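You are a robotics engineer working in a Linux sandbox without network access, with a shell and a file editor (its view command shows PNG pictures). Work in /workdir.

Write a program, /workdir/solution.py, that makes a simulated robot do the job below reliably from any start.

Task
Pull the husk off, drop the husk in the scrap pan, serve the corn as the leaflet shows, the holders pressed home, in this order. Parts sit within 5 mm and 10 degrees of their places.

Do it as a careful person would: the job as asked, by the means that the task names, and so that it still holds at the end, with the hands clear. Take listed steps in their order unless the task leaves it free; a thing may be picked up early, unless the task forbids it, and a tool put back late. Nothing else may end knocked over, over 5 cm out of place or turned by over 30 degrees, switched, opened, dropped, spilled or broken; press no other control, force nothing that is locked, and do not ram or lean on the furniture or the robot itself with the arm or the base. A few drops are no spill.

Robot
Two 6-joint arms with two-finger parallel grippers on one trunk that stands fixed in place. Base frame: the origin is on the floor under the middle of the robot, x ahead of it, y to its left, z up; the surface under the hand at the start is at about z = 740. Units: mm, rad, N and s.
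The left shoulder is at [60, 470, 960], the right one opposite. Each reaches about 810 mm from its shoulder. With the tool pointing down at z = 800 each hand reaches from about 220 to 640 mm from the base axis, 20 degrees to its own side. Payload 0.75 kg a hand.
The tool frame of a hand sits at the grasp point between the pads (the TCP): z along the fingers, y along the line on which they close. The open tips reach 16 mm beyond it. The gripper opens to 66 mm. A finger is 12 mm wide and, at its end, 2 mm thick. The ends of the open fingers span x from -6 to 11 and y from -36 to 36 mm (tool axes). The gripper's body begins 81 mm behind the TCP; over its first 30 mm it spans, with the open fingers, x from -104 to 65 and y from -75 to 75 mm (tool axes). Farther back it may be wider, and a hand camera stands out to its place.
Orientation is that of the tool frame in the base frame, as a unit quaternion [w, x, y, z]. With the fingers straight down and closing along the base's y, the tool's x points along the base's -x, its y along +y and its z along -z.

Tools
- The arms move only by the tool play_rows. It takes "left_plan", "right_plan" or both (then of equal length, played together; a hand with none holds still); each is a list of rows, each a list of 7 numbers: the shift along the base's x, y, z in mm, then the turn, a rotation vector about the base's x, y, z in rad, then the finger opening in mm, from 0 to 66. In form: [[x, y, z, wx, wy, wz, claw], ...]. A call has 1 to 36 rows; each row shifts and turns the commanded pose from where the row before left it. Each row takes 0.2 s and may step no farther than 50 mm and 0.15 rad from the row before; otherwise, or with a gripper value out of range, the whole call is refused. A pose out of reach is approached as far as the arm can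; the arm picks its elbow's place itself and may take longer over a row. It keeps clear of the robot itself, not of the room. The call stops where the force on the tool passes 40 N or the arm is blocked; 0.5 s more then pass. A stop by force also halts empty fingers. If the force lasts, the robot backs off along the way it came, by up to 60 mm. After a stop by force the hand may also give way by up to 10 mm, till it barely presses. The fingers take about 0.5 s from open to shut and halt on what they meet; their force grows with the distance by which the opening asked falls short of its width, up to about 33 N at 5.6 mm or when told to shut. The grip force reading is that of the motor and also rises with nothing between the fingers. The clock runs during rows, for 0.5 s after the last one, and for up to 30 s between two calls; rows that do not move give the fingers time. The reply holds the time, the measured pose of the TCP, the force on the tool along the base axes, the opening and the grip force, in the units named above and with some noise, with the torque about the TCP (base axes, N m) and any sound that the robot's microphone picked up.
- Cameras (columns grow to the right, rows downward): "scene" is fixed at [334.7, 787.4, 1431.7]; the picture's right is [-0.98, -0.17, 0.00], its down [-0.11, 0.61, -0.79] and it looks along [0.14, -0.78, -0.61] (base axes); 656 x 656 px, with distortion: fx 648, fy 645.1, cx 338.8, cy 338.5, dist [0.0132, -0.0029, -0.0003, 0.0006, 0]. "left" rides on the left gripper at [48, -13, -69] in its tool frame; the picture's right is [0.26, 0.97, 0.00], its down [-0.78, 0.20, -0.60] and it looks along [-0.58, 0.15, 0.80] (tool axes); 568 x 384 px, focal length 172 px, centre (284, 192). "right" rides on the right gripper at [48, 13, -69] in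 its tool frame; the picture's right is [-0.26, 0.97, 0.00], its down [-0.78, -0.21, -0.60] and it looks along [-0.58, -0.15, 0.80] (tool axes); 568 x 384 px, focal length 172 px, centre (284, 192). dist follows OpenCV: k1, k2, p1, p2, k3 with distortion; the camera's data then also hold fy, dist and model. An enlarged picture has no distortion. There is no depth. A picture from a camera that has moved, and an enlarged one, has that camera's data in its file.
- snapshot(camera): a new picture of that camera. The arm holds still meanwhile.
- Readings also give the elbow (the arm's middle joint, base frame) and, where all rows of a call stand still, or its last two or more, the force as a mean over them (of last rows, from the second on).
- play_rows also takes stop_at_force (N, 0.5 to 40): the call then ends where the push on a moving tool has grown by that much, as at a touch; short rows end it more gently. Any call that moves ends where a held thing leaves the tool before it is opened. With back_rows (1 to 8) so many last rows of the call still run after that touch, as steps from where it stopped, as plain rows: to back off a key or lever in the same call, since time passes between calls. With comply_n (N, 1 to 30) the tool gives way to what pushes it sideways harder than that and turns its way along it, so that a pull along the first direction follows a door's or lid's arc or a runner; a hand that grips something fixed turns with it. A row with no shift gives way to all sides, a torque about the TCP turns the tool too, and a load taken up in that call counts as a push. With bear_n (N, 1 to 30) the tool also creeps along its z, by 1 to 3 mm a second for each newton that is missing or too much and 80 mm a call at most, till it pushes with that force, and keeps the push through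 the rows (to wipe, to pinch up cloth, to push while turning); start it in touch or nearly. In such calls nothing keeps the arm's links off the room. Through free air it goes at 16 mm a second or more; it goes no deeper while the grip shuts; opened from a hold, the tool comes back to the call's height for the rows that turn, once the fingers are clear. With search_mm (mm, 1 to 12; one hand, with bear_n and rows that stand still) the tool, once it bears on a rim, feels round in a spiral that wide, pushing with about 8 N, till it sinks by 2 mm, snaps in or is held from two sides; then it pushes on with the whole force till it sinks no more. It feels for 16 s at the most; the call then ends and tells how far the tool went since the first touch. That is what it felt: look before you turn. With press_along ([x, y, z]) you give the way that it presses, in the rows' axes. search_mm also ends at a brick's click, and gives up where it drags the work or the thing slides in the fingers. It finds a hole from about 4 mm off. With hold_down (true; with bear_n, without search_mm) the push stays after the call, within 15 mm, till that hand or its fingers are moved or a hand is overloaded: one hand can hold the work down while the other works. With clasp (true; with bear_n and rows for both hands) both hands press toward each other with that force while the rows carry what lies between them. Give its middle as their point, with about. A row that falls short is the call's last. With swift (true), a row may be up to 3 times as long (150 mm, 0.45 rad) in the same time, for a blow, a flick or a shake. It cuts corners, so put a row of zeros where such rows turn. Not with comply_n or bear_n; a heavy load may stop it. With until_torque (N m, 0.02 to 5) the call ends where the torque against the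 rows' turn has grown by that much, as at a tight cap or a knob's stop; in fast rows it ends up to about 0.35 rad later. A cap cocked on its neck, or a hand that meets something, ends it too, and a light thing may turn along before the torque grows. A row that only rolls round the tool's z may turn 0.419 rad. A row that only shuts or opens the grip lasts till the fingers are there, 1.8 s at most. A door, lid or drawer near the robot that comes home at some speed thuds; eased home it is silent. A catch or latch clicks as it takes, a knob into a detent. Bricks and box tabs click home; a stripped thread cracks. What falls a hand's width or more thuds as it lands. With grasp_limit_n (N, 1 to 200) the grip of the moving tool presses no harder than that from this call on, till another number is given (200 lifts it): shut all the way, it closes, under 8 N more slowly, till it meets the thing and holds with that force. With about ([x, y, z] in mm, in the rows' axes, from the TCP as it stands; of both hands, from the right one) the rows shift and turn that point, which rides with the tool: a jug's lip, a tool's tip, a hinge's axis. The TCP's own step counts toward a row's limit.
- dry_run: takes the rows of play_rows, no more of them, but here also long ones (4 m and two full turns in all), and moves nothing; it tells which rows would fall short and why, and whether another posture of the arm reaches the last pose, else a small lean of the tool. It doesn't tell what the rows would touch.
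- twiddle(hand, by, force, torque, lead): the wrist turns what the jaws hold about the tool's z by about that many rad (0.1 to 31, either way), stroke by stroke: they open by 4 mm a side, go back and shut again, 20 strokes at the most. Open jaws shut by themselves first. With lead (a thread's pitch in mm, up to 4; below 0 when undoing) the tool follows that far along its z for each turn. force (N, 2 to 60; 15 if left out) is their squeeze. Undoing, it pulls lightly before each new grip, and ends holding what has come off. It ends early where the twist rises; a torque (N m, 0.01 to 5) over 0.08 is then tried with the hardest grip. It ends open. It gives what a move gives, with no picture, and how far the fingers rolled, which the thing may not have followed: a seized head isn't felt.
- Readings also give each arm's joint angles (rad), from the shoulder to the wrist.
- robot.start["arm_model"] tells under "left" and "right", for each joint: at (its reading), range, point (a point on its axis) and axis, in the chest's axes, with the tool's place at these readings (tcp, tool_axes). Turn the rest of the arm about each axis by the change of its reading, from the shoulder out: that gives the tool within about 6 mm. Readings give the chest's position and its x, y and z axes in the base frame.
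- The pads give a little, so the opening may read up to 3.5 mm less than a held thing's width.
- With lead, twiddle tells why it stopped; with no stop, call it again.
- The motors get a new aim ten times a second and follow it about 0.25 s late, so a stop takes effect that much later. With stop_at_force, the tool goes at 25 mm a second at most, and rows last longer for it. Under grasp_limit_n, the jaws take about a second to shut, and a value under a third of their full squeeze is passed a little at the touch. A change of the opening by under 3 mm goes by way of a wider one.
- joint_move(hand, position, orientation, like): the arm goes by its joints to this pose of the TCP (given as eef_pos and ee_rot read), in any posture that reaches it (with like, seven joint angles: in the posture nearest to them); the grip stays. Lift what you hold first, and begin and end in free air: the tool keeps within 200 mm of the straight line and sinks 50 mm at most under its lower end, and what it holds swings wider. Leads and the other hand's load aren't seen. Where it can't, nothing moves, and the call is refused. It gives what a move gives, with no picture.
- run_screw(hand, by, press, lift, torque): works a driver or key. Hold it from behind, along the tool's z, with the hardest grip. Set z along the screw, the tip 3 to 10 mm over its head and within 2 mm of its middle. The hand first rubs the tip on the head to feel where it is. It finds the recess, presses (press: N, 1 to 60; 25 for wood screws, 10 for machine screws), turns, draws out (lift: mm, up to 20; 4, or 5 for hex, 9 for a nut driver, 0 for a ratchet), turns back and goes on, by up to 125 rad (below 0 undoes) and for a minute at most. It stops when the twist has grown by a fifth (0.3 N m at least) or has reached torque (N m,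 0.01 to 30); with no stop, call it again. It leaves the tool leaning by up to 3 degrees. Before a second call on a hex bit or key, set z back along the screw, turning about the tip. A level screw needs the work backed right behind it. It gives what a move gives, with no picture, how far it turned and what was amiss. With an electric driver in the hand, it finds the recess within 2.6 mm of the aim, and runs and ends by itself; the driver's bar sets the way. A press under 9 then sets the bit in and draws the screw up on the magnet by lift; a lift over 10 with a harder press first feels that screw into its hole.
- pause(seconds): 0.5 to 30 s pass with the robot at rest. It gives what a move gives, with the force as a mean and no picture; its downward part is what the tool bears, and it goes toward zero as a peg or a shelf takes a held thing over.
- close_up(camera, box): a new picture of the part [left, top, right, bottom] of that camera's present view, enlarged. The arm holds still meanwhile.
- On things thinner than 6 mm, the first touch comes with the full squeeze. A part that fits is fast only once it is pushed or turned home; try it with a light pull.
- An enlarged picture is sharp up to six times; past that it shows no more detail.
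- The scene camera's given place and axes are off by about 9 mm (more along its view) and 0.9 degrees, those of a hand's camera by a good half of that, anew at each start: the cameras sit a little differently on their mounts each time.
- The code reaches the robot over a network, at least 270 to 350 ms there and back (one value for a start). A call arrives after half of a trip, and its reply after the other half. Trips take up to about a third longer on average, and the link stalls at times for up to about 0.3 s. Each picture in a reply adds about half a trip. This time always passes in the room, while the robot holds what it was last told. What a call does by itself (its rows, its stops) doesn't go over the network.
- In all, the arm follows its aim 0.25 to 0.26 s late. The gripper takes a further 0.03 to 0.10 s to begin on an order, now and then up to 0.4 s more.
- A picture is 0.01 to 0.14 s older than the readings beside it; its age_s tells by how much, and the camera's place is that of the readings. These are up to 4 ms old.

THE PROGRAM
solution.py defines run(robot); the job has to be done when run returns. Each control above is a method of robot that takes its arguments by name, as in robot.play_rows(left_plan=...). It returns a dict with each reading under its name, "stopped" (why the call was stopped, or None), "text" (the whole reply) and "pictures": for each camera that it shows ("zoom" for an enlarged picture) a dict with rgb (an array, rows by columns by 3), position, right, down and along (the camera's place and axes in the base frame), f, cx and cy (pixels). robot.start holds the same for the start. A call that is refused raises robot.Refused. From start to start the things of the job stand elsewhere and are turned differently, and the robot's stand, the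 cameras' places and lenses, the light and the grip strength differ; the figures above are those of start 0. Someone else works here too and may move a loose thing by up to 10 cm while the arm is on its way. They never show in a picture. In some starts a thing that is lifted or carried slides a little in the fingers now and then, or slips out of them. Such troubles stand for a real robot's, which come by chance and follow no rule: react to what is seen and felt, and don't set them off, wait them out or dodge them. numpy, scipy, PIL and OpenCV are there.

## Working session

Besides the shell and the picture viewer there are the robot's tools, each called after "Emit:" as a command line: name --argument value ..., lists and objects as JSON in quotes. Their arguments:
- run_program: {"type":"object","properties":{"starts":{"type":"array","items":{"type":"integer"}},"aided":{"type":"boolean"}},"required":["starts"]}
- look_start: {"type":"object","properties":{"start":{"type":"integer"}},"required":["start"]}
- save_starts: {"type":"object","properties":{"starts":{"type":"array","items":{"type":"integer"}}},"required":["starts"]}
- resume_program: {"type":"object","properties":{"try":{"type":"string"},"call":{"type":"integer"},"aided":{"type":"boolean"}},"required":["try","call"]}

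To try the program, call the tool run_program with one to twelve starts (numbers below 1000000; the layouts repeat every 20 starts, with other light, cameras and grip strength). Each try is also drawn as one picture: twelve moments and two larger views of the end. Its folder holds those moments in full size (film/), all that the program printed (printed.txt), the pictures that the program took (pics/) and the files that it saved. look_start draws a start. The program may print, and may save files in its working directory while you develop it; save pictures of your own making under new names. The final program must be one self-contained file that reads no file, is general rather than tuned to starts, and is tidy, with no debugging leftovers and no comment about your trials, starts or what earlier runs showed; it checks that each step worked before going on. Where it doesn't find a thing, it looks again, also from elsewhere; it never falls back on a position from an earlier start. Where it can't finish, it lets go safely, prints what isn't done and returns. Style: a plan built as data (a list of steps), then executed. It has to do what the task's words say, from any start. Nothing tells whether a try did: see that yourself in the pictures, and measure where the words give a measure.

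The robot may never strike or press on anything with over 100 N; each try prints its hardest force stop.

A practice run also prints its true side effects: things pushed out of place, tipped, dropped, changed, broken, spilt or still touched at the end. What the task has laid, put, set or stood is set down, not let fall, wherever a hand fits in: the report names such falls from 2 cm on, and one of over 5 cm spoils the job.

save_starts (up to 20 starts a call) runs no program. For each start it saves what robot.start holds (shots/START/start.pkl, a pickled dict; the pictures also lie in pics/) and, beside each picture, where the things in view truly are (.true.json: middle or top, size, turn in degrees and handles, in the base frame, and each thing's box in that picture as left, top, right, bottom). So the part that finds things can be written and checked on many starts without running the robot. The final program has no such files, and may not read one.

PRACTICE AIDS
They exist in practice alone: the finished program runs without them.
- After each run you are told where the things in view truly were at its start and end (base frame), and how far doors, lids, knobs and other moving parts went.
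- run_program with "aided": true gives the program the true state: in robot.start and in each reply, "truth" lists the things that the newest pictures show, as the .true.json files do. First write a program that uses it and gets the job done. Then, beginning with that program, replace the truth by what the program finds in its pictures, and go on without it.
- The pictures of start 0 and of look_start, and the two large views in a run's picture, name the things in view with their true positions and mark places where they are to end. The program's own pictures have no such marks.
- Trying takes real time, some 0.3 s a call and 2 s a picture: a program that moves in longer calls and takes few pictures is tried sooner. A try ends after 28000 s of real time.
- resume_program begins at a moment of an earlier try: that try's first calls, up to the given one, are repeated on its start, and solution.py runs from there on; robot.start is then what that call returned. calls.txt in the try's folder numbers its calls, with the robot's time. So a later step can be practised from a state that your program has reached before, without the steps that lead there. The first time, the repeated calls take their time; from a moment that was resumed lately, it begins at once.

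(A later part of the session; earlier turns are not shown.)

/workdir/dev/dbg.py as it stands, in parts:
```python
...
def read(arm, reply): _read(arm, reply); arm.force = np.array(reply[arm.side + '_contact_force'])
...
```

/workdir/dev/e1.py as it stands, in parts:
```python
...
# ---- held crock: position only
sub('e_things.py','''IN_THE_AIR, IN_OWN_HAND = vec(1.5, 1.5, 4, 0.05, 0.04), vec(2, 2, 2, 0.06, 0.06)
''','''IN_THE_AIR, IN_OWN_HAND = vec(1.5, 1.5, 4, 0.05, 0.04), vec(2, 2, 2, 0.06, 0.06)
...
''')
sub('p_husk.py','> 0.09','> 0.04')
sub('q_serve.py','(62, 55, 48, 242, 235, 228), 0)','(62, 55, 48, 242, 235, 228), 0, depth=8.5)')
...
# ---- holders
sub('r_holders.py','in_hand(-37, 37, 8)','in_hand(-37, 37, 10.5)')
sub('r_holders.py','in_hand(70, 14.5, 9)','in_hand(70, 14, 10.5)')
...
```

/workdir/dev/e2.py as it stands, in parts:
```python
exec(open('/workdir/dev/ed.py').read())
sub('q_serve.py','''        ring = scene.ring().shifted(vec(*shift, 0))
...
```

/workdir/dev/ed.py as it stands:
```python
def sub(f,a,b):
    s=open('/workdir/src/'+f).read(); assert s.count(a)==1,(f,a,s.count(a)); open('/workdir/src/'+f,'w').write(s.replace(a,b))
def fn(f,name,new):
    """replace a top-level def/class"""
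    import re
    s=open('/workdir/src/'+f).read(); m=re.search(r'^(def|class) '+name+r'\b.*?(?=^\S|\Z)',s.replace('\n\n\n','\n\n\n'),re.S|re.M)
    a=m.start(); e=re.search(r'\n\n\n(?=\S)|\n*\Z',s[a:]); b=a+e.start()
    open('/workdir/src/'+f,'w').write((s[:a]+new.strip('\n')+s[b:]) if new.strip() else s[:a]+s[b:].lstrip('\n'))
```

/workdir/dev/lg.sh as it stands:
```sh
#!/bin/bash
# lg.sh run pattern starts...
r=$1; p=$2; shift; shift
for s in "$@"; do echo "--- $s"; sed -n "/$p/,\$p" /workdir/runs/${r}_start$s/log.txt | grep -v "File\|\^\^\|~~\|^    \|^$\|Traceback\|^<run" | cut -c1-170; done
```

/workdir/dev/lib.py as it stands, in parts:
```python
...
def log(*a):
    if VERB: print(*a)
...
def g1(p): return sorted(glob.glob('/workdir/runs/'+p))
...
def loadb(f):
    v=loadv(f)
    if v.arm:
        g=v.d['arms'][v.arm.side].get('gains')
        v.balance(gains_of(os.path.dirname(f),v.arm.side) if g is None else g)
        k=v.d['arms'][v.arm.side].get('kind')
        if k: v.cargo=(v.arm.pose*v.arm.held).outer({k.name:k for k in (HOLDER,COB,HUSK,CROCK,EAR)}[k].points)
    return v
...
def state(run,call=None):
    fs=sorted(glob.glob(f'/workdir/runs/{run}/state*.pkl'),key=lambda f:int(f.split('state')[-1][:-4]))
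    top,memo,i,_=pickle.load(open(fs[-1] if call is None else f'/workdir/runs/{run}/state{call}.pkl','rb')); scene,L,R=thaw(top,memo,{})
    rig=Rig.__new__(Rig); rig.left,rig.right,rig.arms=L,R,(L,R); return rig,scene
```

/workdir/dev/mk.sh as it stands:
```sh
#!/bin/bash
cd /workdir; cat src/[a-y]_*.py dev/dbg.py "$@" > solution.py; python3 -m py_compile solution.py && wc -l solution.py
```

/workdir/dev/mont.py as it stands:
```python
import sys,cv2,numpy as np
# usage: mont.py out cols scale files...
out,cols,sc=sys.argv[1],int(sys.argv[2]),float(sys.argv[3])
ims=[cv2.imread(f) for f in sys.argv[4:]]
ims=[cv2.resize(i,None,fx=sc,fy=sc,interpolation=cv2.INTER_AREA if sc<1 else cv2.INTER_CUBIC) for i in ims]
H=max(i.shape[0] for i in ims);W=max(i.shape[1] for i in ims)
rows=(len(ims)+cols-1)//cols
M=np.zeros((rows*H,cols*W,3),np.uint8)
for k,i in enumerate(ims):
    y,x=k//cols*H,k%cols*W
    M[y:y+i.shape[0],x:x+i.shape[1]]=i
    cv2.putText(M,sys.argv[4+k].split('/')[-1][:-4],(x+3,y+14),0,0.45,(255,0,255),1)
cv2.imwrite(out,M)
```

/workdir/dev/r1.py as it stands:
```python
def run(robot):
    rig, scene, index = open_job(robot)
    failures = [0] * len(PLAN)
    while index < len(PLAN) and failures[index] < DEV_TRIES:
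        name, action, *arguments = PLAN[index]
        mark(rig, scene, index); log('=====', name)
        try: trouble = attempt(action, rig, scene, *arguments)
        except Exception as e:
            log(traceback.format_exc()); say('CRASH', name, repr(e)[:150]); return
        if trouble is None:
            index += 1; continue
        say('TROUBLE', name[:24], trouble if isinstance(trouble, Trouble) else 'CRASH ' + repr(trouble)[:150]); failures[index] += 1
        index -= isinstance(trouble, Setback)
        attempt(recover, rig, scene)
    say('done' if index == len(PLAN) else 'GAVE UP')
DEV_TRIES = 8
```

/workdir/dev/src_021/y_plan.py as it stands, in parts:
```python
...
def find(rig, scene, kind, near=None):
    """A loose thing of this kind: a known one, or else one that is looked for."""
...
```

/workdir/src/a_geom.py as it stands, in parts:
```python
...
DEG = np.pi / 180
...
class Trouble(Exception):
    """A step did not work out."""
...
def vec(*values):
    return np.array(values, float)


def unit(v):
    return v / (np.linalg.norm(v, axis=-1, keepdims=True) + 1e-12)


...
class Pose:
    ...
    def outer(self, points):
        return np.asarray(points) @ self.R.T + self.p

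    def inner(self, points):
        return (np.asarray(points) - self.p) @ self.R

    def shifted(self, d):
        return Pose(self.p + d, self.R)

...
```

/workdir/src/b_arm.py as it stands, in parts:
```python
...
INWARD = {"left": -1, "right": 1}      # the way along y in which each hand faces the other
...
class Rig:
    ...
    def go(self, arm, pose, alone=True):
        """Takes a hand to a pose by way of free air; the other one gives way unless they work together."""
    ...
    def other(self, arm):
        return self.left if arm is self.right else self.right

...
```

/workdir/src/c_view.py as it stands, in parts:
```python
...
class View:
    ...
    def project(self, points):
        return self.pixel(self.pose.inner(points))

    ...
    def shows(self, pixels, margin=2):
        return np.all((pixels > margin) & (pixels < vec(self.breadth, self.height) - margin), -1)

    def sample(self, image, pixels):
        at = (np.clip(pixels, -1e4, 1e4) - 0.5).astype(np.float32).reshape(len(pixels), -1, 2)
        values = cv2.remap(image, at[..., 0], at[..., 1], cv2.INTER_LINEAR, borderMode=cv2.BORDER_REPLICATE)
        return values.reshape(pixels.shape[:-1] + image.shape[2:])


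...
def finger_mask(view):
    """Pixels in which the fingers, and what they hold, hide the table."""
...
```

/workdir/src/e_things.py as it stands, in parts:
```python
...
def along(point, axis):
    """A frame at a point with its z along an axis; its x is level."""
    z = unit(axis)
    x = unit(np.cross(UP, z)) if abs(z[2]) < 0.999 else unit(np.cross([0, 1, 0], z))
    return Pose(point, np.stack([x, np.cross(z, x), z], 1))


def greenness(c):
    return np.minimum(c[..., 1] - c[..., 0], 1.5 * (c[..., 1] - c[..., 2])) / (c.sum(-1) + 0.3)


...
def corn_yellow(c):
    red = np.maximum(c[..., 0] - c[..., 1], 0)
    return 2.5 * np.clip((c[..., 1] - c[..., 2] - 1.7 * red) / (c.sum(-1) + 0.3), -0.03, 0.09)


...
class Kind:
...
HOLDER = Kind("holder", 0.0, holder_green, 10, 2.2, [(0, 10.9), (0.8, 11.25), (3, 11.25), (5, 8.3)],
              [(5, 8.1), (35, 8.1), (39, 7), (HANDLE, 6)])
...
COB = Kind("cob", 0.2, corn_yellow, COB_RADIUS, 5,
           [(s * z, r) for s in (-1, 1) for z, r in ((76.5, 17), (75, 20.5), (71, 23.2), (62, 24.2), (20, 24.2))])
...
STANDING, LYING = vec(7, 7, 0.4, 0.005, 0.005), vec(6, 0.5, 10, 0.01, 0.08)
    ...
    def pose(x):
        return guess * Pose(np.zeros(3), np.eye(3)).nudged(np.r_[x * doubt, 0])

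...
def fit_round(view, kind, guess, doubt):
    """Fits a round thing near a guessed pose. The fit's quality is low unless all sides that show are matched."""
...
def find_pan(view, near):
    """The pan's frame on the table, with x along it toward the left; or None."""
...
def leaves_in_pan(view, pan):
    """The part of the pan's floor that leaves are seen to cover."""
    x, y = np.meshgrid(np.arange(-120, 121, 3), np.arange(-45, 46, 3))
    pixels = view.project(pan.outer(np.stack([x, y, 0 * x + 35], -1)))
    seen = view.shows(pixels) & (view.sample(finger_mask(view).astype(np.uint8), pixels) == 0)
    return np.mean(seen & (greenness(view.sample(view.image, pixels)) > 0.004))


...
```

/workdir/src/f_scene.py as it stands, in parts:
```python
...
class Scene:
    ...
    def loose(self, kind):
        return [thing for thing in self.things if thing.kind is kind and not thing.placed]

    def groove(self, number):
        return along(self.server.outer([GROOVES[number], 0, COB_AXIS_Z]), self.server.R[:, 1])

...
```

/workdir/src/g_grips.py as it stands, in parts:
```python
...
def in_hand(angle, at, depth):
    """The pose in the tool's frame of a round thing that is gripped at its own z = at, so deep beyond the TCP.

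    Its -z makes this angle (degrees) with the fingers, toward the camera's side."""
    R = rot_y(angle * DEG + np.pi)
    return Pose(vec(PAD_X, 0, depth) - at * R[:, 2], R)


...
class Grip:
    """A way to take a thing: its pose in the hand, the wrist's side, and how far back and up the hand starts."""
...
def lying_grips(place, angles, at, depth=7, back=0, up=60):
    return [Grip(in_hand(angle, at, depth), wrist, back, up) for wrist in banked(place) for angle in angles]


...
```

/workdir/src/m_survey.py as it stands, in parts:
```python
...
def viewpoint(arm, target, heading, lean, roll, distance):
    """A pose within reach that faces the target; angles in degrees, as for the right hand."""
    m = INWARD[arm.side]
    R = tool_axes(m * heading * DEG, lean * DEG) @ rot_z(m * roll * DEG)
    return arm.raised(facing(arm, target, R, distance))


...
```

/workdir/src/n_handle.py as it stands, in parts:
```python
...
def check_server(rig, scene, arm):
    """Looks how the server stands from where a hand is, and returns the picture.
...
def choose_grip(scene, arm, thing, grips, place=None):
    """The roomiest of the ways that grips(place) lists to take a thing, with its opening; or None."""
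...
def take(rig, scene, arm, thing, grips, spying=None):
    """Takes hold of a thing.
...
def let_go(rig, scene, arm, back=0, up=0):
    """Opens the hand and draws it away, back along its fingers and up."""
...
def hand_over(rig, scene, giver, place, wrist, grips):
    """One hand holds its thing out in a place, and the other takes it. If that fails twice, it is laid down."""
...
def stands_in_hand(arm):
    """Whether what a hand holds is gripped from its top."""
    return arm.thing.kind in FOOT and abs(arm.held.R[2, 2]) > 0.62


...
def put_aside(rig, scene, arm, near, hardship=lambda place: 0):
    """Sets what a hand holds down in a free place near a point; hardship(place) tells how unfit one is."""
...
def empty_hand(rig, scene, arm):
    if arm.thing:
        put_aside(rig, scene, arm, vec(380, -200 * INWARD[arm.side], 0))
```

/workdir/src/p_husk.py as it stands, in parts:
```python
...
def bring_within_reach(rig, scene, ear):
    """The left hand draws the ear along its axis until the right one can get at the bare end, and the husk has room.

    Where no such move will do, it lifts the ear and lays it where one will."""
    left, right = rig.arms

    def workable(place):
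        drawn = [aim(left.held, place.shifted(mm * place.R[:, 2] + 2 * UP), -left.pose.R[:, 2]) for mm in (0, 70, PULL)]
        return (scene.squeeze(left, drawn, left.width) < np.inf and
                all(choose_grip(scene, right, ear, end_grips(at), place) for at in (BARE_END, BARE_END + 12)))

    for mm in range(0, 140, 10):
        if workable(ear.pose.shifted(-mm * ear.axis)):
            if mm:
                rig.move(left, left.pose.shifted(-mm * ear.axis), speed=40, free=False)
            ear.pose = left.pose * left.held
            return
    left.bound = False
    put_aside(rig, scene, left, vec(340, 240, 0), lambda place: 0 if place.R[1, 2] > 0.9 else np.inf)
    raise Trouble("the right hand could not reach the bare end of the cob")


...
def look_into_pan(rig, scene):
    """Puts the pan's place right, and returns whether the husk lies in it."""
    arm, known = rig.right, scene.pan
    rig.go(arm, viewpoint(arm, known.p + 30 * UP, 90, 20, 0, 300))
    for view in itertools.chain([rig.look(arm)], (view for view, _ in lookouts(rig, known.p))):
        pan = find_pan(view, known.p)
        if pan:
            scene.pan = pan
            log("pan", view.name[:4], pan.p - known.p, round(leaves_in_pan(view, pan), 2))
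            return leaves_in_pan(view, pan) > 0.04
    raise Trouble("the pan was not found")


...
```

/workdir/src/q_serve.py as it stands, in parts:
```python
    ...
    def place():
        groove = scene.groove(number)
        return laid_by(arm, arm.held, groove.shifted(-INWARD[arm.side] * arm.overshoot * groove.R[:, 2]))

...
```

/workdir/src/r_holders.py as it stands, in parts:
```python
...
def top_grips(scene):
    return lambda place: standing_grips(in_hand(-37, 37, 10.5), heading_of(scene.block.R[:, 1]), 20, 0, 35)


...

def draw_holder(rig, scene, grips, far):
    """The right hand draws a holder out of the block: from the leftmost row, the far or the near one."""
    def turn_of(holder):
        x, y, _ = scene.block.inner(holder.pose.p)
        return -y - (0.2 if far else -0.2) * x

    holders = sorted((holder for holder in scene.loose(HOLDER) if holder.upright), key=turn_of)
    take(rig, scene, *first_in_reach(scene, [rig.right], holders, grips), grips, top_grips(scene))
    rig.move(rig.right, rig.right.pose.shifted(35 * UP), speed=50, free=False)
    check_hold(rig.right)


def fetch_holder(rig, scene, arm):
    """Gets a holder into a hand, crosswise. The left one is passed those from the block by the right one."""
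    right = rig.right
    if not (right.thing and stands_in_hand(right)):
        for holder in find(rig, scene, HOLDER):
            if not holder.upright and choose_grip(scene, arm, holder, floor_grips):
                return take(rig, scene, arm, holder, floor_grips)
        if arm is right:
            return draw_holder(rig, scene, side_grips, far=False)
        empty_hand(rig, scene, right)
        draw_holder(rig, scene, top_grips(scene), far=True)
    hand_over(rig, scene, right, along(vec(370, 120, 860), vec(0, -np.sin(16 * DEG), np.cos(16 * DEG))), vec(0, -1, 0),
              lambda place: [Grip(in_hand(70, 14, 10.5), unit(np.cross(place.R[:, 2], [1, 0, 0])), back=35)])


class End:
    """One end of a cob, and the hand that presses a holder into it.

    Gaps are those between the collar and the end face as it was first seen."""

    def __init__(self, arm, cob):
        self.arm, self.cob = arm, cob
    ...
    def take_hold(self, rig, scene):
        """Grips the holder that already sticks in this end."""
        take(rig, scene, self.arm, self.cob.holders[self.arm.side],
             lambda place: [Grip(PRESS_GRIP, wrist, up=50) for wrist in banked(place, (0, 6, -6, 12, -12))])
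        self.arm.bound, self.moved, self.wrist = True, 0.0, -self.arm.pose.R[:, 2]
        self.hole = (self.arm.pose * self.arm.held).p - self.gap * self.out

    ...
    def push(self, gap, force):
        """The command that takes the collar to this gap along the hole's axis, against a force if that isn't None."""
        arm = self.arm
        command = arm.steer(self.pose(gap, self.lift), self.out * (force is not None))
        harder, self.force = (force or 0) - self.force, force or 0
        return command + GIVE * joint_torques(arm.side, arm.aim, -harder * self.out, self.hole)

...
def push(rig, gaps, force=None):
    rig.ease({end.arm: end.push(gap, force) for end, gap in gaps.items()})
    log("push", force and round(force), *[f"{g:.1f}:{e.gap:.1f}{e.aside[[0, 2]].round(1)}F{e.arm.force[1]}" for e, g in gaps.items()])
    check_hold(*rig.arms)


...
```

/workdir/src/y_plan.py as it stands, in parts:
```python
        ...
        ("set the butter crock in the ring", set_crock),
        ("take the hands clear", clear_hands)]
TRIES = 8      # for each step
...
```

```bash
cd /workdir; dev/lg.sh 040 "INJECT" 146 | grep -v " down " | sed -n 9,20p | cut -c1-130; grep -h "\] pan v" runs/03[489]*/log.txt runs/040*/log.txt | awk '$NF>0{printf "%s ",$NF}'; echo; dev/lg.sh 040 "lay cob 2" 148 | grep  "cob off\|collars\|=====\|INJ" | cut -c1-100 | head -14; f=$(ls runs/040_start146/*look_into_pan.png | sed -n 3p); python3 dev/mont.py dev/m1.png 2 1 $f $(ls runs/038_start130/*look_into_pan.png | tail -1)
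```

```text
[155s #78] shut left husk 52.4 [-0.8 -1.  -0.7]
[162s #81] see husk v024 [(0.74)] [0.2 3.1 0.7]
[166s #83] shut right husk 52.1 [-0.7  0.4 -0.3]
[174s #87] pan again [0. 0. 0.]
[185s #93] pan v026 [0. 0. 0.] 0.03
[185s #93] TROUBLE drop the husk in the scr the husk is not seen in the pan
[187s #94] ===== drop the husk in the scrap pan
[188s #96] pan v027 [0. 0. 0.] 0.04
[191s #99] search husk v029 [(0.4), (0.39), (0.37), (0.42), (0.23), (0.15), (0.17), (0.19), (0.16)]
[191s #100] confirm husk 0.46 [ 501.9 -405.2  770. ] [ 1.  0. -0.]
[191s #100] TROUBLE drop the husk in the scr the left hand cannot get at the husk
[195s #101] ===== drop the husk in the scrap pan
0.26 0.29 0.32 0.26 0.29 0.21 0.16 0.38 0.34 0.37 0.44 0.16 0.01 0.26 0.23 0.18 0.28 0.25 0.18 0.21 0.2 0.22 0.03 0.04 0.02 0.03 0.03 0.03 0.03 0.28 0.16 0.24 
[363s #187] ===== lay cob 2 in its groove
[418s #215] cob off [-1.2  1.6] 1.7726056281405604
[418s #215] ===== press the holders of cob 2 home
[527s #274] cob off [0.6 3. ] -1.8130903134241478
[527s #276] collars [ 73.5 -76.6]
[527s #276] ===== lay cob 3 in its groove
[551s #284] INJECT drop left cob [465.3 181.6 902.9]
[556s #287] ===== lay cob 3 in its groove
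[608s #311] cob off [-0.3  0.1] -2.7425529665774704
[608s #311] ===== press the holders of cob 3 home
[721s #372] cob off [0.4 3.4] -0.35240586985980116
[721s #374] collars [ 75.2 -74.6]
[721s #374] ===== lay cob 4 in its groove
[763s #399] cob off [-0.6  1. ] -0.22596056098904427
```

View /workdir/dev/m1.png

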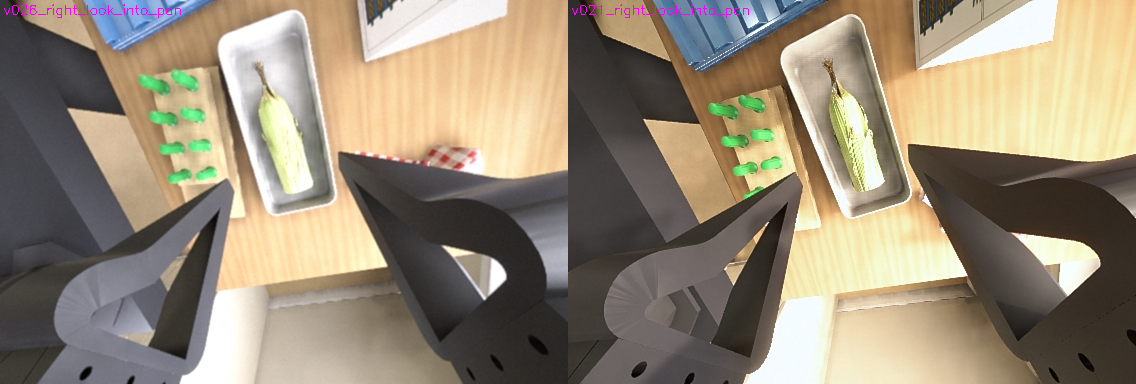

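```bash
cd /workdir/dev; cat > t104.py <<'E'
from lib import *
import re
res=[]
for r in g1('0[234][0-9]_start*'):
    if not os.path.exists(r+'/log.txt'): continue
    for n,val in re.findall(r'\] pan (v\d+) \[.*?\] (\S+)',open(r+'/log.txt').read()):
        fs=glob.glob(r+f'/{n}_right_look_into_pan.png')
        if not fs: continue
        v=loadb(fs[0]); pan=find_pan(v,vec(525,-282,740))
        if not pan: continue
        x, y = np.meshgrid(np.arange(-120, 121, 3), np.arange(-45, 46, 3))
        px = v.project(pan.outer(np.stack([x, y, 0 * x + 35], -1)))
        seen = v.shows(px) & (v.sample(finger_mask(v).astype(np.uint8), px) == 0); c=v.sample(v.image,px)
        res.append((r[-12:],n,float(val),*[np.mean(seen&(corn_yellow(c)>t)) for t in (0.04,0.07,0.1)]))
import collections
by=collections.defaultdict(list)
for r in res: by[r[0]].append(r)
emp=np.array([v[0][2:] for v in by.values() if len(v)>1]); ful=np.array([v[-1][2:] for v in by.values() if len(v)>1])
print(len(emp)); print('empty max',np.sort(emp,0)[-3:]); print('full min',np.sort(ful,0)[:5])
E
python3 t104.py
```

```text
75
empty max [[0.   0.   0.   0.  ]
 [0.01 0.   0.   0.  ]
 [0.18 0.03 0.   0.  ]]
full min [[0.   0.   0.   0.  ]
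 [0.03 0.32 0.21 0.14]
 [0.12 0.33 0.22 0.14]
 [0.14 0.35 0.23 0.15]
 [0.14 0.36 0.24 0.15]]
```

```bash
cd /workdir; sed -n '/^def viewpoint/,/^$/p;/^def facing/,/^$/p' src/m_survey.py; python3 - <<'E'
exec(open('/workdir/dev/ed.py').read())
sub('e_things.py','''    """The part of the pan's floor that leaves are seen to cover."""''','''    """The part of the pan's floor that leaves are seen to cover. In strong light they look yellow."""''')
sub('e_things.py','''(greenness(view.sample(view.image, pixels)) > 0.004))''','''(corn_yellow(view.sample(view.image, pixels)) > 0.07))''')
sub('p_husk.py','''leaves_in_pan(view, pan) > 0.04''','''leaves_in_pan(view, pan) > 0.07''')
sub('r_holders.py','''def draw_holder(rig, scene, grips, far):''','''def overhand_grips(place):
    return lying_grips(place, (90, -90, 70, -70, 110, -110), 20, depth=9.5, up=45)


def lay_handy(rig, scene, arm, holders):
    """Lays one of these fallen holders where this hand can take it, if either hand can get at one."""
    for holder, hand in itertools.product(holders, (arm, rig.other(arm))):
        if choose_grip(scene, hand, holder, overhand_grips):
            empty_hand(rig, scene, hand)
            take(rig, scene, hand, holder, overhand_grips)
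            put_aside(rig, scene, hand, vec(320, -130 * INWARD[arm.side], 0),
                      lambda place: 300 * (choose_grip(scene, arm, holder, floor_grips, place) is None))
            raise Trouble("a fallen holder had to be laid anew")


def draw_holder(rig, scene, grips, far):''')
sub('r_holders.py','''        for holder in find(rig, scene, HOLDER):
            if not holder.upright and choose_grip(scene, arm, holder, floor_grips):
                return take(rig, scene, arm, holder, floor_grips)
''','''        fallen = [holder for holder in find(rig, scene, HOLDER) if not holder.upright]
        for holder in fallen:
            if choose_grip(scene, arm, holder, floor_grips):
                return take(rig, scene, arm, holder, floor_grips)
        spare = len(scene.loose(HOLDER)) > len(fallen)
        lay_handy(rig, scene, arm, [holder for holder in fallen
                                    if not (spare and choose_grip(scene, rig.other(arm), holder, floor_grips))])
''')
s=open('/workdir/src/r_holders.py').read()
s+='''

def look_over(rig, scene, number):
    """Looks at a served cob once more. If it has been pushed along its groove, a hand draws it back by a holder."""
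    cob = scene.served[number]
    for _ in range(3):
        rig.go(rig.left, viewpoint(rig.left, cob.pose.p - 15 * scene.server.R[:, 1], 90, 20, 0, 225))
        fit = fit_round(check_server(rig, scene, rig.left), COB, cob.pose, LYING)
        off = scene.server.inner(fit.pose.p)[1]
        log("over", number, round(fit.quality, 2), round(off, 1))
        if fit.quality < 0.6 or abs(off) < 4.8:
            return
        cob.pose = scene.groove(number).shifted(off * scene.server.R[:, 1])
        end = End(rig.left if off > 0 else rig.right, cob)
        cob.holders[end.arm.side].pose = along(end.hole, end.out)
        end.take_hold(rig, scene)
        for gap in np.linspace(0, -abs(off), 5)[1:]:
            push(rig, {end: gap}, 2)
        let_go(rig, scene, end.arm, up=55)
        cob.pose = scene.groove(number)
    raise Trouble("a cob does not lie in the middle of its groove")
'''
open('/workdir/src/r_holders.py','w').write(s)
sub('y_plan.py','''        ("take the hands clear"''','''        *[(f"look cob {number + 1} over", look_over, number) for number in range(4)],
        ("take the hands clear"''')
E
sed -i 's/pushed along its groove, a hand draws it back by a holder/pushed along its groove, a hand moves it back by a holder/' src/r_holders.py
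dev/mk.sh dev/r1.py; grep "=====" runs/040_start148/log.txt | tail -1; grep "=====" runs/040_start141/log.txt | tail -8 | head -2;  grep "=====" runs/040_start149/log.txt | tail -8 | head -1
```

```text
def facing(arm, target, R, distance):
    """The pose with these axes that has the target in the free part of the hand's picture."""
    sight = R @ arm.mount.R @ unit(vec(0, -0.35, 1))
    return Pose(target - distance * sight - R @ arm.mount.p, R)

def viewpoint(arm, target, heading, lean, roll, distance):
    """A pose within reach that faces the target; angles in degrees, as for the right hand."""
    m = INWARD[arm.side]
    R = tool_axes(m * heading * DEG, lean * DEG) @ rot_z(m * roll * DEG)
    return arm.raised(facing(arm, target, R, distance))

2806 solution.py
[962s #508] ===== take the hands clear
[555s #295] ===== press the holders of cob 3 home
[575s #307] ===== press the holders of cob 3 home
[852s #462] ===== press the holders of cob 4 home
```

```bash
cd /workdir; python3 - <<'E'
exec(open('/workdir/dev/ed.py').read())
sub('r_holders.py','''        for gap in np.linspace(0, -abs(off), 5)[1:]:
            push(rig, {end: gap}, 2)''','''        for part in (0.3, 0.6, 0.9, 1):
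            push(rig, {end: -part * abs(off)})''')
E
dev/mk.sh dev/r1.py
```

```text
2806 solution.py
```

Emit:
resume_program --try "040_start148" --call 508 --aided true

```text
start 148: the program ran to its end; ended at 1012 s after 24 calls; force stops 0; side effects: none; picture: runs/041_start148/film.png
truly, at the start (base frame, mm): husk middle [336.0, 336.0, 778.0], turned -96.0 degrees; scrap pan inside top [530.0, -290.0, 744.0], turned 90.0 degrees; corn server middle [440.0, 9.0, 749.0], turned -99.0 degrees; trimmed cob middle [329.0, 269.0, 778.0], turned 85.0 degrees; trimmed cob middle [407.0, 271.0, 774.0], turned -101.0 degrees; trimmed cob middle [484.0, 264.0, 774.0], turned -101.0 degrees; trimmed cob middle [560.0, 257.0, 774.0], turned -101.0 degrees; butter crock middle [334.0, -376.0, 770.0], turned -103.0 degrees; corn holder middle [358.0, -173.0, 786.0], turned -103.0 degrees; corn holder middle [347.0, -218.0, 786.0], turned -103.0 degrees; corn holder middle [337.0, -263.0, 786.0], turned -103.0 degrees; corn holder middle [326.0, -308.0, 786.0], turned -103.0 degrees; corn holder middle [405.0, -185.0, 786.0], turned -103.0 degrees; corn holder middle [394.0, -229.0, 786.0], turned -103.0 degrees; corn holder middle [383.0, -274.0, 786.0], turned -103.0 degrees; corn holder middle [373.0, -319.0, 786.0], turned -103.0 degrees
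truly, at the end (base frame, mm): husk middle [530.0, -287.0, 771.0], turned 92.0 degrees; scrap pan inside top [530.0, -290.0, 744.0], turned 90.0 degrees; corn server middle [429.0, 26.0, 749.0], turned -99.0 degrees; trimmed cob middle [306.0, 45.0, 771.0], turned -8.0 degrees; trimmed cob middle [369.0, 33.0, 770.0], turned 177.0 degrees; trimmed cob middle [431.0, 26.0, 770.0], turned 171.0 degrees; trimmed cob middle [494.0, 17.0, 770.0], turned -9.0 degrees; butter crock middle [561.0, 5.0, 766.0], turned -129.0 degrees; corn holder middle [294.0, -39.0, 770.0], turned 172.0 degrees; corn holder middle [358.0, -51.0, 770.0], turned 173.0 degrees; corn holder middle [419.0, -58.0, 770.0], turned 171.0 degrees; corn holder middle [481.0, -67.0, 770.0], turned 171.0 degrees; corn holder middle [318.0, 130.0, 770.0], turned -13.0 degrees; corn holder middle [380.0, 118.0, 770.0], turned -7.0 degrees; corn holder middle [444.0, 110.0, 770.0], turned -9.0 degrees; corn holder middle [507.0, 101.0, 770.0], turned -6.0 degrees
from /workdir/runs/040_start148/state508.pkl 1.1
[1012s #532] done
```

Emit:
resume_program --try "040_start141" --call 307 --aided true

```text
start 141: the program ran to its end; ended at 637 s after 34 calls; force stops 0; side effects: cob holder2 is still touched; picture: runs/042_start141/film.png
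truly, at the start (base frame, mm): husk middle [336.0, 329.0, 778.0], turned -96.0 degrees; scrap pan inside top [527.0, -286.0, 744.0], turned 80.0 degrees; corn server middle [455.0, 10.0, 749.0], turned -94.0 degrees; trimmed cob middle [330.0, 262.0, 778.0], turned 86.0 degrees; trimmed cob middle [408.0, 265.0, 774.0], turned -100.0 degrees; trimmed cob middle [484.0, 258.0, 774.0], turned -100.0 degrees; trimmed cob middle [561.0, 252.0, 774.0], turned -100.0 degrees; butter crock middle [354.0, -389.0, 770.0], turned -93.0 degrees; corn holder middle [341.0, -185.0, 786.0], turned -93.0 degrees; corn holder middle [339.0, -231.0, 786.0], turned -93.0 degrees; corn holder middle [336.0, -277.0, 786.0], turned -93.0 degrees; corn holder middle [334.0, -323.0, 786.0], turned -93.0 degrees; corn holder middle [389.0, -188.0, 786.0], turned -93.0 degrees; corn holder middle [387.0, -234.0, 786.0], turned -93.0 degrees; corn holder middle [384.0, -279.0, 786.0], turned -93.0 degrees; corn holder middle [382.0, -325.0, 786.0], turned -93.0 degrees
truly, at the end (base frame, mm): husk middle [526.0, -285.0, 771.0], turned 170.0 degrees; scrap pan inside top [527.0, -286.0, 744.0], turned 80.0 degrees; corn server middle [444.0, 21.0, 749.0], turned -93.0 degrees; trimmed cob middle [318.0, 29.0, 771.0], turned -3.0 degrees; trimmed cob middle [382.0, 23.0, 770.0], turned -4.0 degrees; trimmed cob middle [449.0, 21.0, 770.0], turned -147.0 degrees; trimmed cob middle [561.0, 252.0, 774.0], turned -41.0 degrees; butter crock middle [354.0, -389.0, 770.0], turned -93.0 degrees; corn holder middle [313.0, -56.0, 770.0], turned 177.0 degrees; corn holder middle [376.0, -62.0, 770.0], turned 176.0 degrees; corn holder middle [371.0, 121.0, 867.0], turned -90.0 degrees; corn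 holder middle [334.0, -323.0, 786.0], turned -93.0 degrees; corn holder middle [323.0, 114.0, 771.0], turned -6.0 degrees; corn holder middle [388.0, 108.0, 770.0], turned 175.0 degrees; corn holder middle [350.0, -296.0, 786.0], turned -73.0 degrees; corn holder middle [382.0, -326.0, 786.0], turned -93.0 degrees
from /workdir/runs/040_start141/state307.pkl 0.2
[622s #333] TROUBLE press the holders of cob the right hand cannot get at the holder
[624s #334] TROUBLE press the holders of cob what is needed next is out of reach
[626s #335] TROUBLE press the holders of cob what is needed next is out of reach
[628s #336] TROUBLE press the holders of cob what is needed next is out of reach
[630s #337] TROUBLE press the holders of cob what is needed next is out of reach
[631s #338] TROUBLE press the holders of cob what is needed next is out of reach
[633s #339] TROUBLE press the holders of cob what is needed next is out of reach
[635s #340] TROUBLE press the holders of cob what is needed next is out of reach
[637s #341] GAVE UP
```

Emit:
resume_program --try "040_start149" --call 462 --aided true

```text
start 149: the program ran to its end; ended at 869 s after 9 calls; force stops 0; side effects: none; picture: runs/043_start149/film.png
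truly, at the start (base frame, mm): husk middle [332.0, 333.0, 778.0], turned -93.0 degrees; scrap pan inside top [525.0, -280.0, 744.0], turned 96.0 degrees; corn server middle [460.0, -1.0, 749.0], turned -95.0 degrees; trimmed cob middle [330.0, 266.0, 778.0], turned 89.0 degrees; trimmed cob middle [408.0, 273.0, 774.0], turned -97.0 degrees; trimmed cob middle [485.0, 270.0, 774.0], turned -97.0 degrees; trimmed cob middle [562.0, 268.0, 774.0], turned -97.0 degrees; butter crock middle [365.0, -388.0, 770.0], turned -90.0 degrees; corn holder middle [341.0, -185.0, 786.0], turned -90.0 degrees; corn holder middle [341.0, -231.0, 786.0], turned -90.0 degrees; corn holder middle [341.0, -277.0, 786.0], turned -90.0 degrees; corn holder middle [341.0, -323.0, 786.0], turned -90.0 degrees; corn holder middle [389.0, -185.0, 786.0], turned -90.0 degrees; corn holder middle [389.0, -231.0, 786.0], turned -90.0 degrees; corn holder middle [389.0, -277.0, 786.0], turned -90.0 degrees; corn holder middle [389.0, -323.0, 786.0], turned -90.0 degrees
truly, at the end (base frame, mm): husk middle [521.0, -272.0, 771.0], turned 8.0 degrees; scrap pan inside top [525.0, -280.0, 744.0], turned 96.0 degrees; corn server middle [442.0, 23.0, 749.0], turned -94.0 degrees; trimmed cob middle [316.0, 32.0, 770.0], turned -132.0 degrees; trimmed cob middle [380.0, 24.0, 771.0], turned -4.0 degrees; trimmed cob middle [444.0, 23.0, 771.0], turned -4.0 degrees; trimmed cob middle [510.0, 17.0, 770.0], turned 176.0 degrees; butter crock middle [366.0, -388.0, 770.0], turned -90.0 degrees; corn holder middle [322.0, 117.0, 770.0], turned -8.0 degrees; corn holder middle [310.0, -53.0, 770.0], turned 176.0 degrees; corn holder middle [374.0, -60.0, 770.0], turned 176.0 degrees; corn holder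 middle [439.0, -62.0, 771.0], turned 176.0 degrees; corn holder middle [446.0, -226.0, 750.0], turned 174.0 degrees; corn holder middle [385.0, 109.0, 770.0], turned -179.0 degrees; corn holder middle [424.0, -233.0, 762.0], turned 8.0 degrees; corn holder middle [449.0, 108.0, 771.0], turned 131.0 degrees
from /workdir/runs/040_start149/state462.pkl 0.6
[0s #462] TROUBLE press the holders of cob what is needed next is out of reach
[857s #464] TROUBLE press the holders of cob what is needed next is out of reach
[859s #465] TROUBLE press the holders of cob what is needed next is out of reach
[860s #466] TROUBLE press the holders of cob what is needed next is out of reach
[862s #467] TROUBLE press the holders of cob what is needed next is out of reach
[864s #468] TROUBLE press the holders of cob what is needed next is out of reach
[866s #469] TROUBLE press the holders of cob what is needed next is out of reach
[867s #470] TROUBLE press the holders of cob what is needed next is out of reach
[869s #471] GAVE UP
```

```bash
cd /workdir; dev/lg.sh 042 "=====" 141 | grep -v " down " | cut -c1-130 | head -24; cd dev; cat > t105.py <<'E'
from lib import *
for run in ('042_start141','043_start149'):
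    rig,scene=state(run); print(run,'block',scene.block.p,'pan',scene.pan.p,'lost',[t.kind.name for t in scene.lost], rig.left.thing and 'L holds')
    for h in scene.loose(HOLDER):
        print(h.pose.p,h.axis,[[choose_grip(scene,a,h,g) is not None for a in rig.arms] for g in ((side_grips,top_grips(scene)) if h.upright else (floor_grips,overhand_grips))])
E
python3 t105.py; cd ..; python3 dev/mont.py dev/m1.png 3 0.9 $(ls runs/042_start141/*confirm.png | head -2) $(ls runs/040_start149/*confirm.png | tail -1)
```

```text
--- 141
[0s #307] ===== press the holders of cob 3 home
[580s #312] search holder v070 [(0.66), (0.74), (0.47), (0.9), (0.49), (0.12), (0.89), (0.01), (0.05), (0.51), (0.38), (0.34), (0.
[580s #313] confirm holder 0.7 [ 356.3 -294.2  786. ] [-1.  -0.2 -0. ]
[586s #315] see holder v072 [(0.62)] [ 1.5  0.4 -0.1]
[597s #322] shut right holder 14.9 [-0.9 -0.1 -1.5]
[610s #326] see holder v073 [(0.67)] [ 0.1  0.1 -2.5]
[615s #329] shut left holder 14.9 [-0.1 -1.3  0.4]
[622s #333] see holder v074 [(0.52)] [ 0.8 -4.5 -0. ]
[622s #333] TROUBLE press the holders of cob the right hand cannot get at the holder
[624s #334] ===== press the holders of cob 3 home
[624s #334] TROUBLE press the holders of cob what is needed next is out of reach
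[626s #335] ===== press the holders of cob 3 home
[626s #335] TROUBLE press the holders of cob what is needed next is out of reach
[628s #336] ===== press the holders of cob 3 home
[628s #336] TROUBLE press the holders of cob what is needed next is out of reach
[630s #337] ===== press the holders of cob 3 home
[630s #337] TROUBLE press the holders of cob what is needed next is out of reach
[631s #338] ===== press the holders of cob 3 home
[631s #338] TROUBLE press the holders of cob what is needed next is out of reach
[633s #339] ===== press the holders of cob 3 home
[633s #339] TROUBLE press the holders of cob what is needed next is out of reach
[635s #340] ===== press the holders of cob 3 home
[635s #340] TROUBLE press the holders of cob what is needed next is out of reach
042_start141 block [ 358.5  -255.42  740.  ] pan [ 523.75 -286.25  740.  ] lost ['crock'] L holds
[ 331.17 -321.4   776.  ] [ 0. -0.  1.] [[False, False], [False, True]]
[ 380.66 -327.73  775.96] [ 0. -0.  1.] [[False, False], [False, True]]
[ 356.26 -294.16  785.99] [-0.97 -0.25 -0.  ] [[False, False], [False, False]]
043_start149 block [ 366.98 -257.94  740.  ] pan [ 523.75 -281.79  740.  ] lost ['crock'] None
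[ 446.15 -238.9   750.  ] [ 0.  1. -0.] [[False, False], [False, False]]
[ 426.52 -246.82  761.95] [-0.08  1.    0.  ] [[False, False], [False, False]]
```

View /workdir/dev/m1.png

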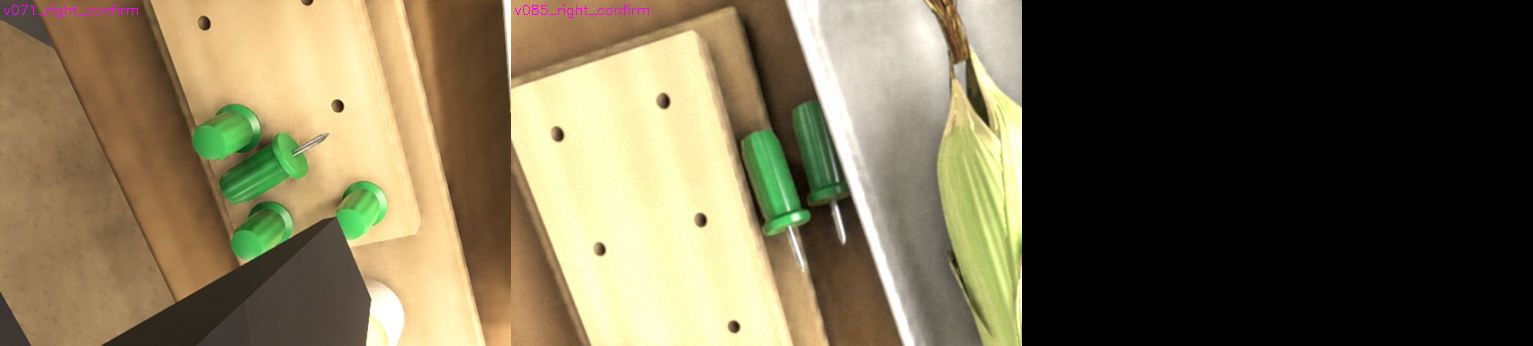

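```bash
cd /workdir; python3 - <<'E'
exec(open('/workdir/dev/ed.py').read())
fn('r_holders.py','fetch_holder','''def fetch_holder(rig, scene, arm):
    """Gets a holder into a hand, crosswise. The left one is passed those from the block by the right one."""
    right = rig.right
    if not (right.thing and stands_in_hand(right)):
        holders = find(rig, scene, HOLDER)
        standing, fallen = ([holder for holder in holders if holder.upright == way] for way in (True, False))
        for holder in fallen:
            if choose_grip(scene, arm, holder, floor_grips):
                return take(rig, scene, arm, holder, floor_grips)
        lay_handy(rig, scene, arm, [holder for holder in fallen
                                    if not (standing and choose_grip(scene, rig.other(arm), holder, floor_grips))])
        if arm is right and any(choose_grip(scene, right, holder, side_grips) for holder in standing):
            return draw_holder(rig, scene, side_grips, far=False)
        empty_hand(rig, scene, right)
        draw_holder(rig, scene, top_grips(scene), far=True)
    if arm is right:
        put_aside(rig, scene, right, vec(330, -130, 0))
        raise Trouble("a holder that was hemmed in had to be laid down first")
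    hand_over(rig, scene, right, along(vec(370, 120, 860), vec(0, -np.sin(16 * DEG), np.cos(16 * DEG))), vec(0, -1, 0),
              lambda place: [Grip(in_hand(70, 14, 10.5), unit(np.cross(place.R[:, 2], [1, 0, 0])), back=35)])
''')
E
dev/mk.sh dev/r1.py; sed -n '/^def fetch_holder/,/^class End/p' src/r_holders.py | tail -6
```

```text
2809 solution.py
        raise Trouble("a holder that was hemmed in had to be laid down first")
    hand_over(rig, scene, right, along(vec(370, 120, 860), vec(0, -np.sin(16 * DEG), np.cos(16 * DEG))), vec(0, -1, 0),
              lambda place: [Grip(in_hand(70, 14, 10.5), unit(np.cross(place.R[:, 2], [1, 0, 0])), back=35)])


class End:
```

Emit:
resume_program --try "040_start141" --call 307 --aided true

```text
start 141: the program ran to its end; ended at 1352 s after 429 calls; force stops 0; side effects: none; picture: runs/044_start141/film.png
truly, at the start (base frame, mm): husk middle [336.0, 329.0, 778.0], turned -96.0 degrees; scrap pan inside top [527.0, -286.0, 744.0], turned 80.0 degrees; corn server middle [455.0, 10.0, 749.0], turned -94.0 degrees; trimmed cob middle [330.0, 262.0, 778.0], turned 86.0 degrees; trimmed cob middle [408.0, 265.0, 774.0], turned -100.0 degrees; trimmed cob middle [484.0, 258.0, 774.0], turned -100.0 degrees; trimmed cob middle [561.0, 252.0, 774.0], turned -100.0 degrees; butter crock middle [354.0, -389.0, 770.0], turned -93.0 degrees; corn holder middle [341.0, -185.0, 786.0], turned -93.0 degrees; corn holder middle [339.0, -231.0, 786.0], turned -93.0 degrees; corn holder middle [336.0, -277.0, 786.0], turned -93.0 degrees; corn holder middle [334.0, -323.0, 786.0], turned -93.0 degrees; corn holder middle [389.0, -188.0, 786.0], turned -93.0 degrees; corn holder middle [387.0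, -234.0, 786.0], turned -93.0 degrees; corn holder middle [384.0, -279.0, 786.0], turned -93.0 degrees; corn holder middle [382.0, -325.0, 786.0], turned -93.0 degrees
truly, at the end (base frame, mm): husk middle [526.0, -285.0, 771.0], turned 170.0 degrees; scrap pan inside top [527.0, -286.0, 744.0], turned 80.0 degrees; corn server middle [444.0, 21.0, 749.0], turned -93.0 degrees; trimmed cob middle [318.0, 29.0, 771.0], turned -3.0 degrees; trimmed cob middle [382.0, 23.0, 770.0], turned -4.0 degrees; trimmed cob middle [446.0, 21.0, 770.0], turned -4.0 degrees; trimmed cob middle [511.0, 15.0, 770.0], turned -132.0 degrees; butter crock middle [354.0, -389.0, 770.0], turned -93.0 degrees; corn holder middle [313.0, -56.0, 770.0], turned 177.0 degrees; corn holder middle [376.0, -62.0, 770.0], turned 176.0 degrees; corn holder middle [451.0, 105.0, 770.0], turned 175.0 degrees; corn holder middle [323.0, 114.0, 770.0], turned -7.0 degrees; corn holder middle [387.0, 108.0, 770.0], turned 176.0 degrees; corn holder middle [441.0, -64.0, 770.0], turned -4.0 degrees; corn holder middle [367.0, -90.0, 750.0], turned 52.0 degrees; holder board middle [359.0, -291.0, 758.0], turned -93.0 degrees
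from /workdir/runs/040_start141/state307.pkl 0.2
[616s #329] TROUBLE press the holders of cob the right hand cannot get at the holder
[666s #356] TROUBLE press the holders of cob a holder that was hemmed in had to be laid down first
[718s #387] TROUBLE press the holders of cob a holder that was hemmed in had to be laid down first
[968s #531] TROUBLE press the holders of cob what is needed next is out of reach
[1022s #560] TROUBLE press the holders of cob what is needed next is out of reach
[1078s #589] TROUBLE press the holders of cob what is needed next is out of reach
[1132s #618] TROUBLE press the holders of cob what is needed next is out of reach
[1186s #646] TROUBLE press the holders of cob what is needed next is out of reach
[1240s #676] TROUBLE press the holders of cob what is needed next is out of reach
[1294s #706] TROUBLE press the holders of cob what is needed next is out of reach
[1348s #735] TROUBLE press the holders of cob what is needed next is out of reach
[1351s #736] GAVE UP
```

```bash
cd /workdir; dev/lg.sh 044 "cannot get at" 141 | grep -v " down \|push\|held\|wrist\|hole\|likeness\|depth\|server\|cob " | cut -c1-125 | head -42; cd dev; sed -i "s/('042_start141','043_start149')/('044_start141',)/" t105.py; python3 t105.py
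```

```text
--- 141
[620s #332] see holder v075 [(0.53)] [-0.1  0.4 -0. ]
[633s #340] shut right holder 14.9 [ 1.3 -0.3  1.8]
[635s #341] aside [ 326. -128.  760.] [0. 0. 1.]
[671s #360] search holder v077 [(0.33), (0.35), (0.3), (0.26), (0.3), (0.3), (0.71), (0.61), (0.43), (0.16), (0.15), (0.19), 
[671s #361] confirm holder 0.52 [ 379.6 -113.7  750. ] [-0.6  0.8  0. ]
[677s #363] see holder v079 [(0.7)] [ 1.6 -2.9 -0.1]
[691s #372] shut right holder 15.1 [-3.7 -0.3 -2.2]
[693s #373] aside [ 326. -128.  760.] [0. 0. 1.]
[718s #387] TEXT heard: thud
[722s #391] search holder v081 [(0.33), (0.29), (0.32), (0.25), (0.3), (0.3), (0.69), (0.48), (0.64), (0.16), (0.19), (0.16),
[722s #391] search holder v080 [(0.48), (0.35), (0.5), (0.16), (0.43), (0.38), (0.15), (0.15), (0.02), (0.59), (0.52), (0.51)
[728s #394] search holder v083 [(0.21), (0.21), (0.3), (0.31), (0.21), (0.0), (0.05), (0.73), (0.55), (0.62), (0.16), (0.16),
[728s #394] search holder v082 [(0.18), (0.33), (0.41), (0.26), (0.41), (0.24), (0.35), (0.25), (0.0), (0.62), (0.53), (0.46)
[733s #397] search holder v085 [(0.11), (0.24), (0.23), (0.16), (0.12), (0.0), (0.7), (0.58), (0.42), (0.25), (0.29), (0.17),
[733s #397] search holder v084 [(0.26), (0.28), (0.52), (0.34), (0.29), (0.04), (0.49), (0.82), (0.26), (0.26), (0.26), (0.1)
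[739s #400] search holder v087 [(0.3), (0.18), (0.21), (0.3), (0.13), (0.42), (0.55), (0.32), (0.19), (0.26), (0.18), (0.21),
[739s #400] search holder v086 [(0.36), (0.38), (0.31), (0.12), (0.21), (0.15), (0.15), (0.11), (0.21), (0.15), (0.12), (0.0)
[739s #401] confirm holder 0.27 [372.  282.8 762. ] [1. 0. 0.]
[739s #402] confirm holder 0.25 [386.1 120.9 768. ] [-0.8 -0.6 -0. ]
[746s #405] search holder v091 [(0.23), (0.24), (0.16), (0.17), (0.15), (0.71), (0.59), (0.59), (0.17), (0.28), (0.19), (0.18
[746s #405] search holder v090 [(0.31), (0.34), (0.24), (0.14), (0.12), (0.0), (0.61), (0.5), (0.31), (0.22), (0.16), (0.25),
[752s #407] search holder v092 [(0.28), (0.31), (0.09), (0.06), (0.0), (0.1), (0.85), (0.19), (0.21), (0.29), (0.02), (0.09),
[756s #409] search holder v093 [(0.62), (0.21), (0.14), (0.53), (0.18), (0.2), (0.03), (0.34), (0.01), (0.06), (0.11), (0.01)
[756s #410] confirm holder 0.13 [279.  349.3 750. ] [-0.  1.  0.]
[756s #411] confirm holder 0.32 [278.5 188.8 776. ] [ 0. -0.  1.]
[756s #412] confirm holder 0.23 [274.8 379.  762. ] [1. 0. 0.]
[762s #414] search holder v097 [(0.21), (0.14), (0.14), (0.25), (0.28), (0.0), (0.08), (0.02), (0.06), (0.0), (0.07), (0.02),
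[762s #415] confirm holder 0.26 [521.3 411.3 762. ] [-0.9  0.4 -0. ]
[762s #416] confirm holder 0.26 [462.6 418.  762. ] [-0.1 -1.   0. ]
[768s #418] search holder v100 [(0.21), (0.44), (0.29), (0.23), (0.19), (0.0), (0.19), (0.38), (0.0), (0.02), (0.06), (0.0), 
[768s #419] confirm holder 0.32 [443.5 428.4 776. ] [ 0. -0.  1.]
[768s #420] confirm holder 0.27 [445.8 466.  750. ] [-0.9  0.4 -0. ]
[768s #421] confirm holder 0.19 [393.3 463.1 762. ] [-0.4 -0.9  0. ]
[773s #423] search holder v104 [(0.16), (0.0), (0.1), (0.13), (0.0), (0.29), (0.15)]
[773s #424] confirm holder 0.29 [346.8 610.7 750. ] [ 1.  -0.3  0. ]
[778s #426] search holder v106 [(0.09), (0.0), (0.1), (0.29), (0.32), (0.27), (0.12)]
[778s #427] confirm holder 0.32 [519.9 572.6 776. ] [ 0. -0.  1.]
[778s #428] confirm holder 0.31 [465.9 421.  776. ] [ 0. -0.  1.]
[778s #429] confirm holder 0.3 [522.2 611.2 750. ] [-1.   0.3 -0. ]
[792s #432] see holder v110 [(0.7)] [ 1.7  0.4 -0.1]
[803s #439] shut right holder 14.7 [ 0.4  0.3 -1.4]
044_start141 block [ 358.5  -255.42  740.  ] pan [ 523.75 -286.25  740.  ] lost ['crock', 'holder'] None
[ 379.64 -113.74  750.  ] [-0.56  0.83  0.  ] [[False, False], [False, False]]
```

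```bash
cd /workdir; python3 - <<'E'
exec(open('/workdir/dev/ed.py').read())
fn('r_holders.py','lay_handy','''def lay_for(rig, scene, hand, taker):
    """A hand lays its holder down where the taker can get it crosswise. The step then starts anew."""
    put_aside(rig, scene, hand, vec(320, -130 * INWARD[taker.side], 0),
              lambda place: 300 * (choose_grip(scene, taker, hand.thing, floor_grips, place) is None))
    raise Trouble(f"a holder had to be laid within reach of the {taker.side} hand")


def lay_handy(rig, scene, arm, holders):
    """Lays one of these fallen holders where this hand can take it, if either hand can get at one."""
    for holder, hand in itertools.product(holders, (arm, rig.other(arm))):
        if choose_grip(scene, hand, holder, overhand_grips):
            empty_hand(rig, scene, hand)
            take(rig, scene, hand, holder, overhand_grips)
            lay_for(rig, scene, hand, arm)
''')
sub('r_holders.py','''        if arm is right and any(choose_grip(scene, right, holder, side_grips) for holder in standing):
            return draw_holder(rig, scene, side_grips, far=False)
''','''        if arm is right:
            if any(choose_grip(scene, right, holder, side_grips) for holder in standing):
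                return draw_holder(rig, scene, side_grips, far=False)
            if not left.thing:
                fetch_holder(rig, scene, left)
            lay_for(rig, scene, left, right)
''')
sub('r_holders.py','''    if arm is right:
        put_aside(rig, scene, right, vec(330, -130, 0))
        raise Trouble("a holder that was hemmed in had to be laid down first")
''','')
sub('r_holders.py','''    right = rig.right
    if not (right.thing''','''    left, right = rig.arms
    if not (right.thing''')
E
dev/mk.sh dev/r1.py
```

```text
2815 solution.py
```

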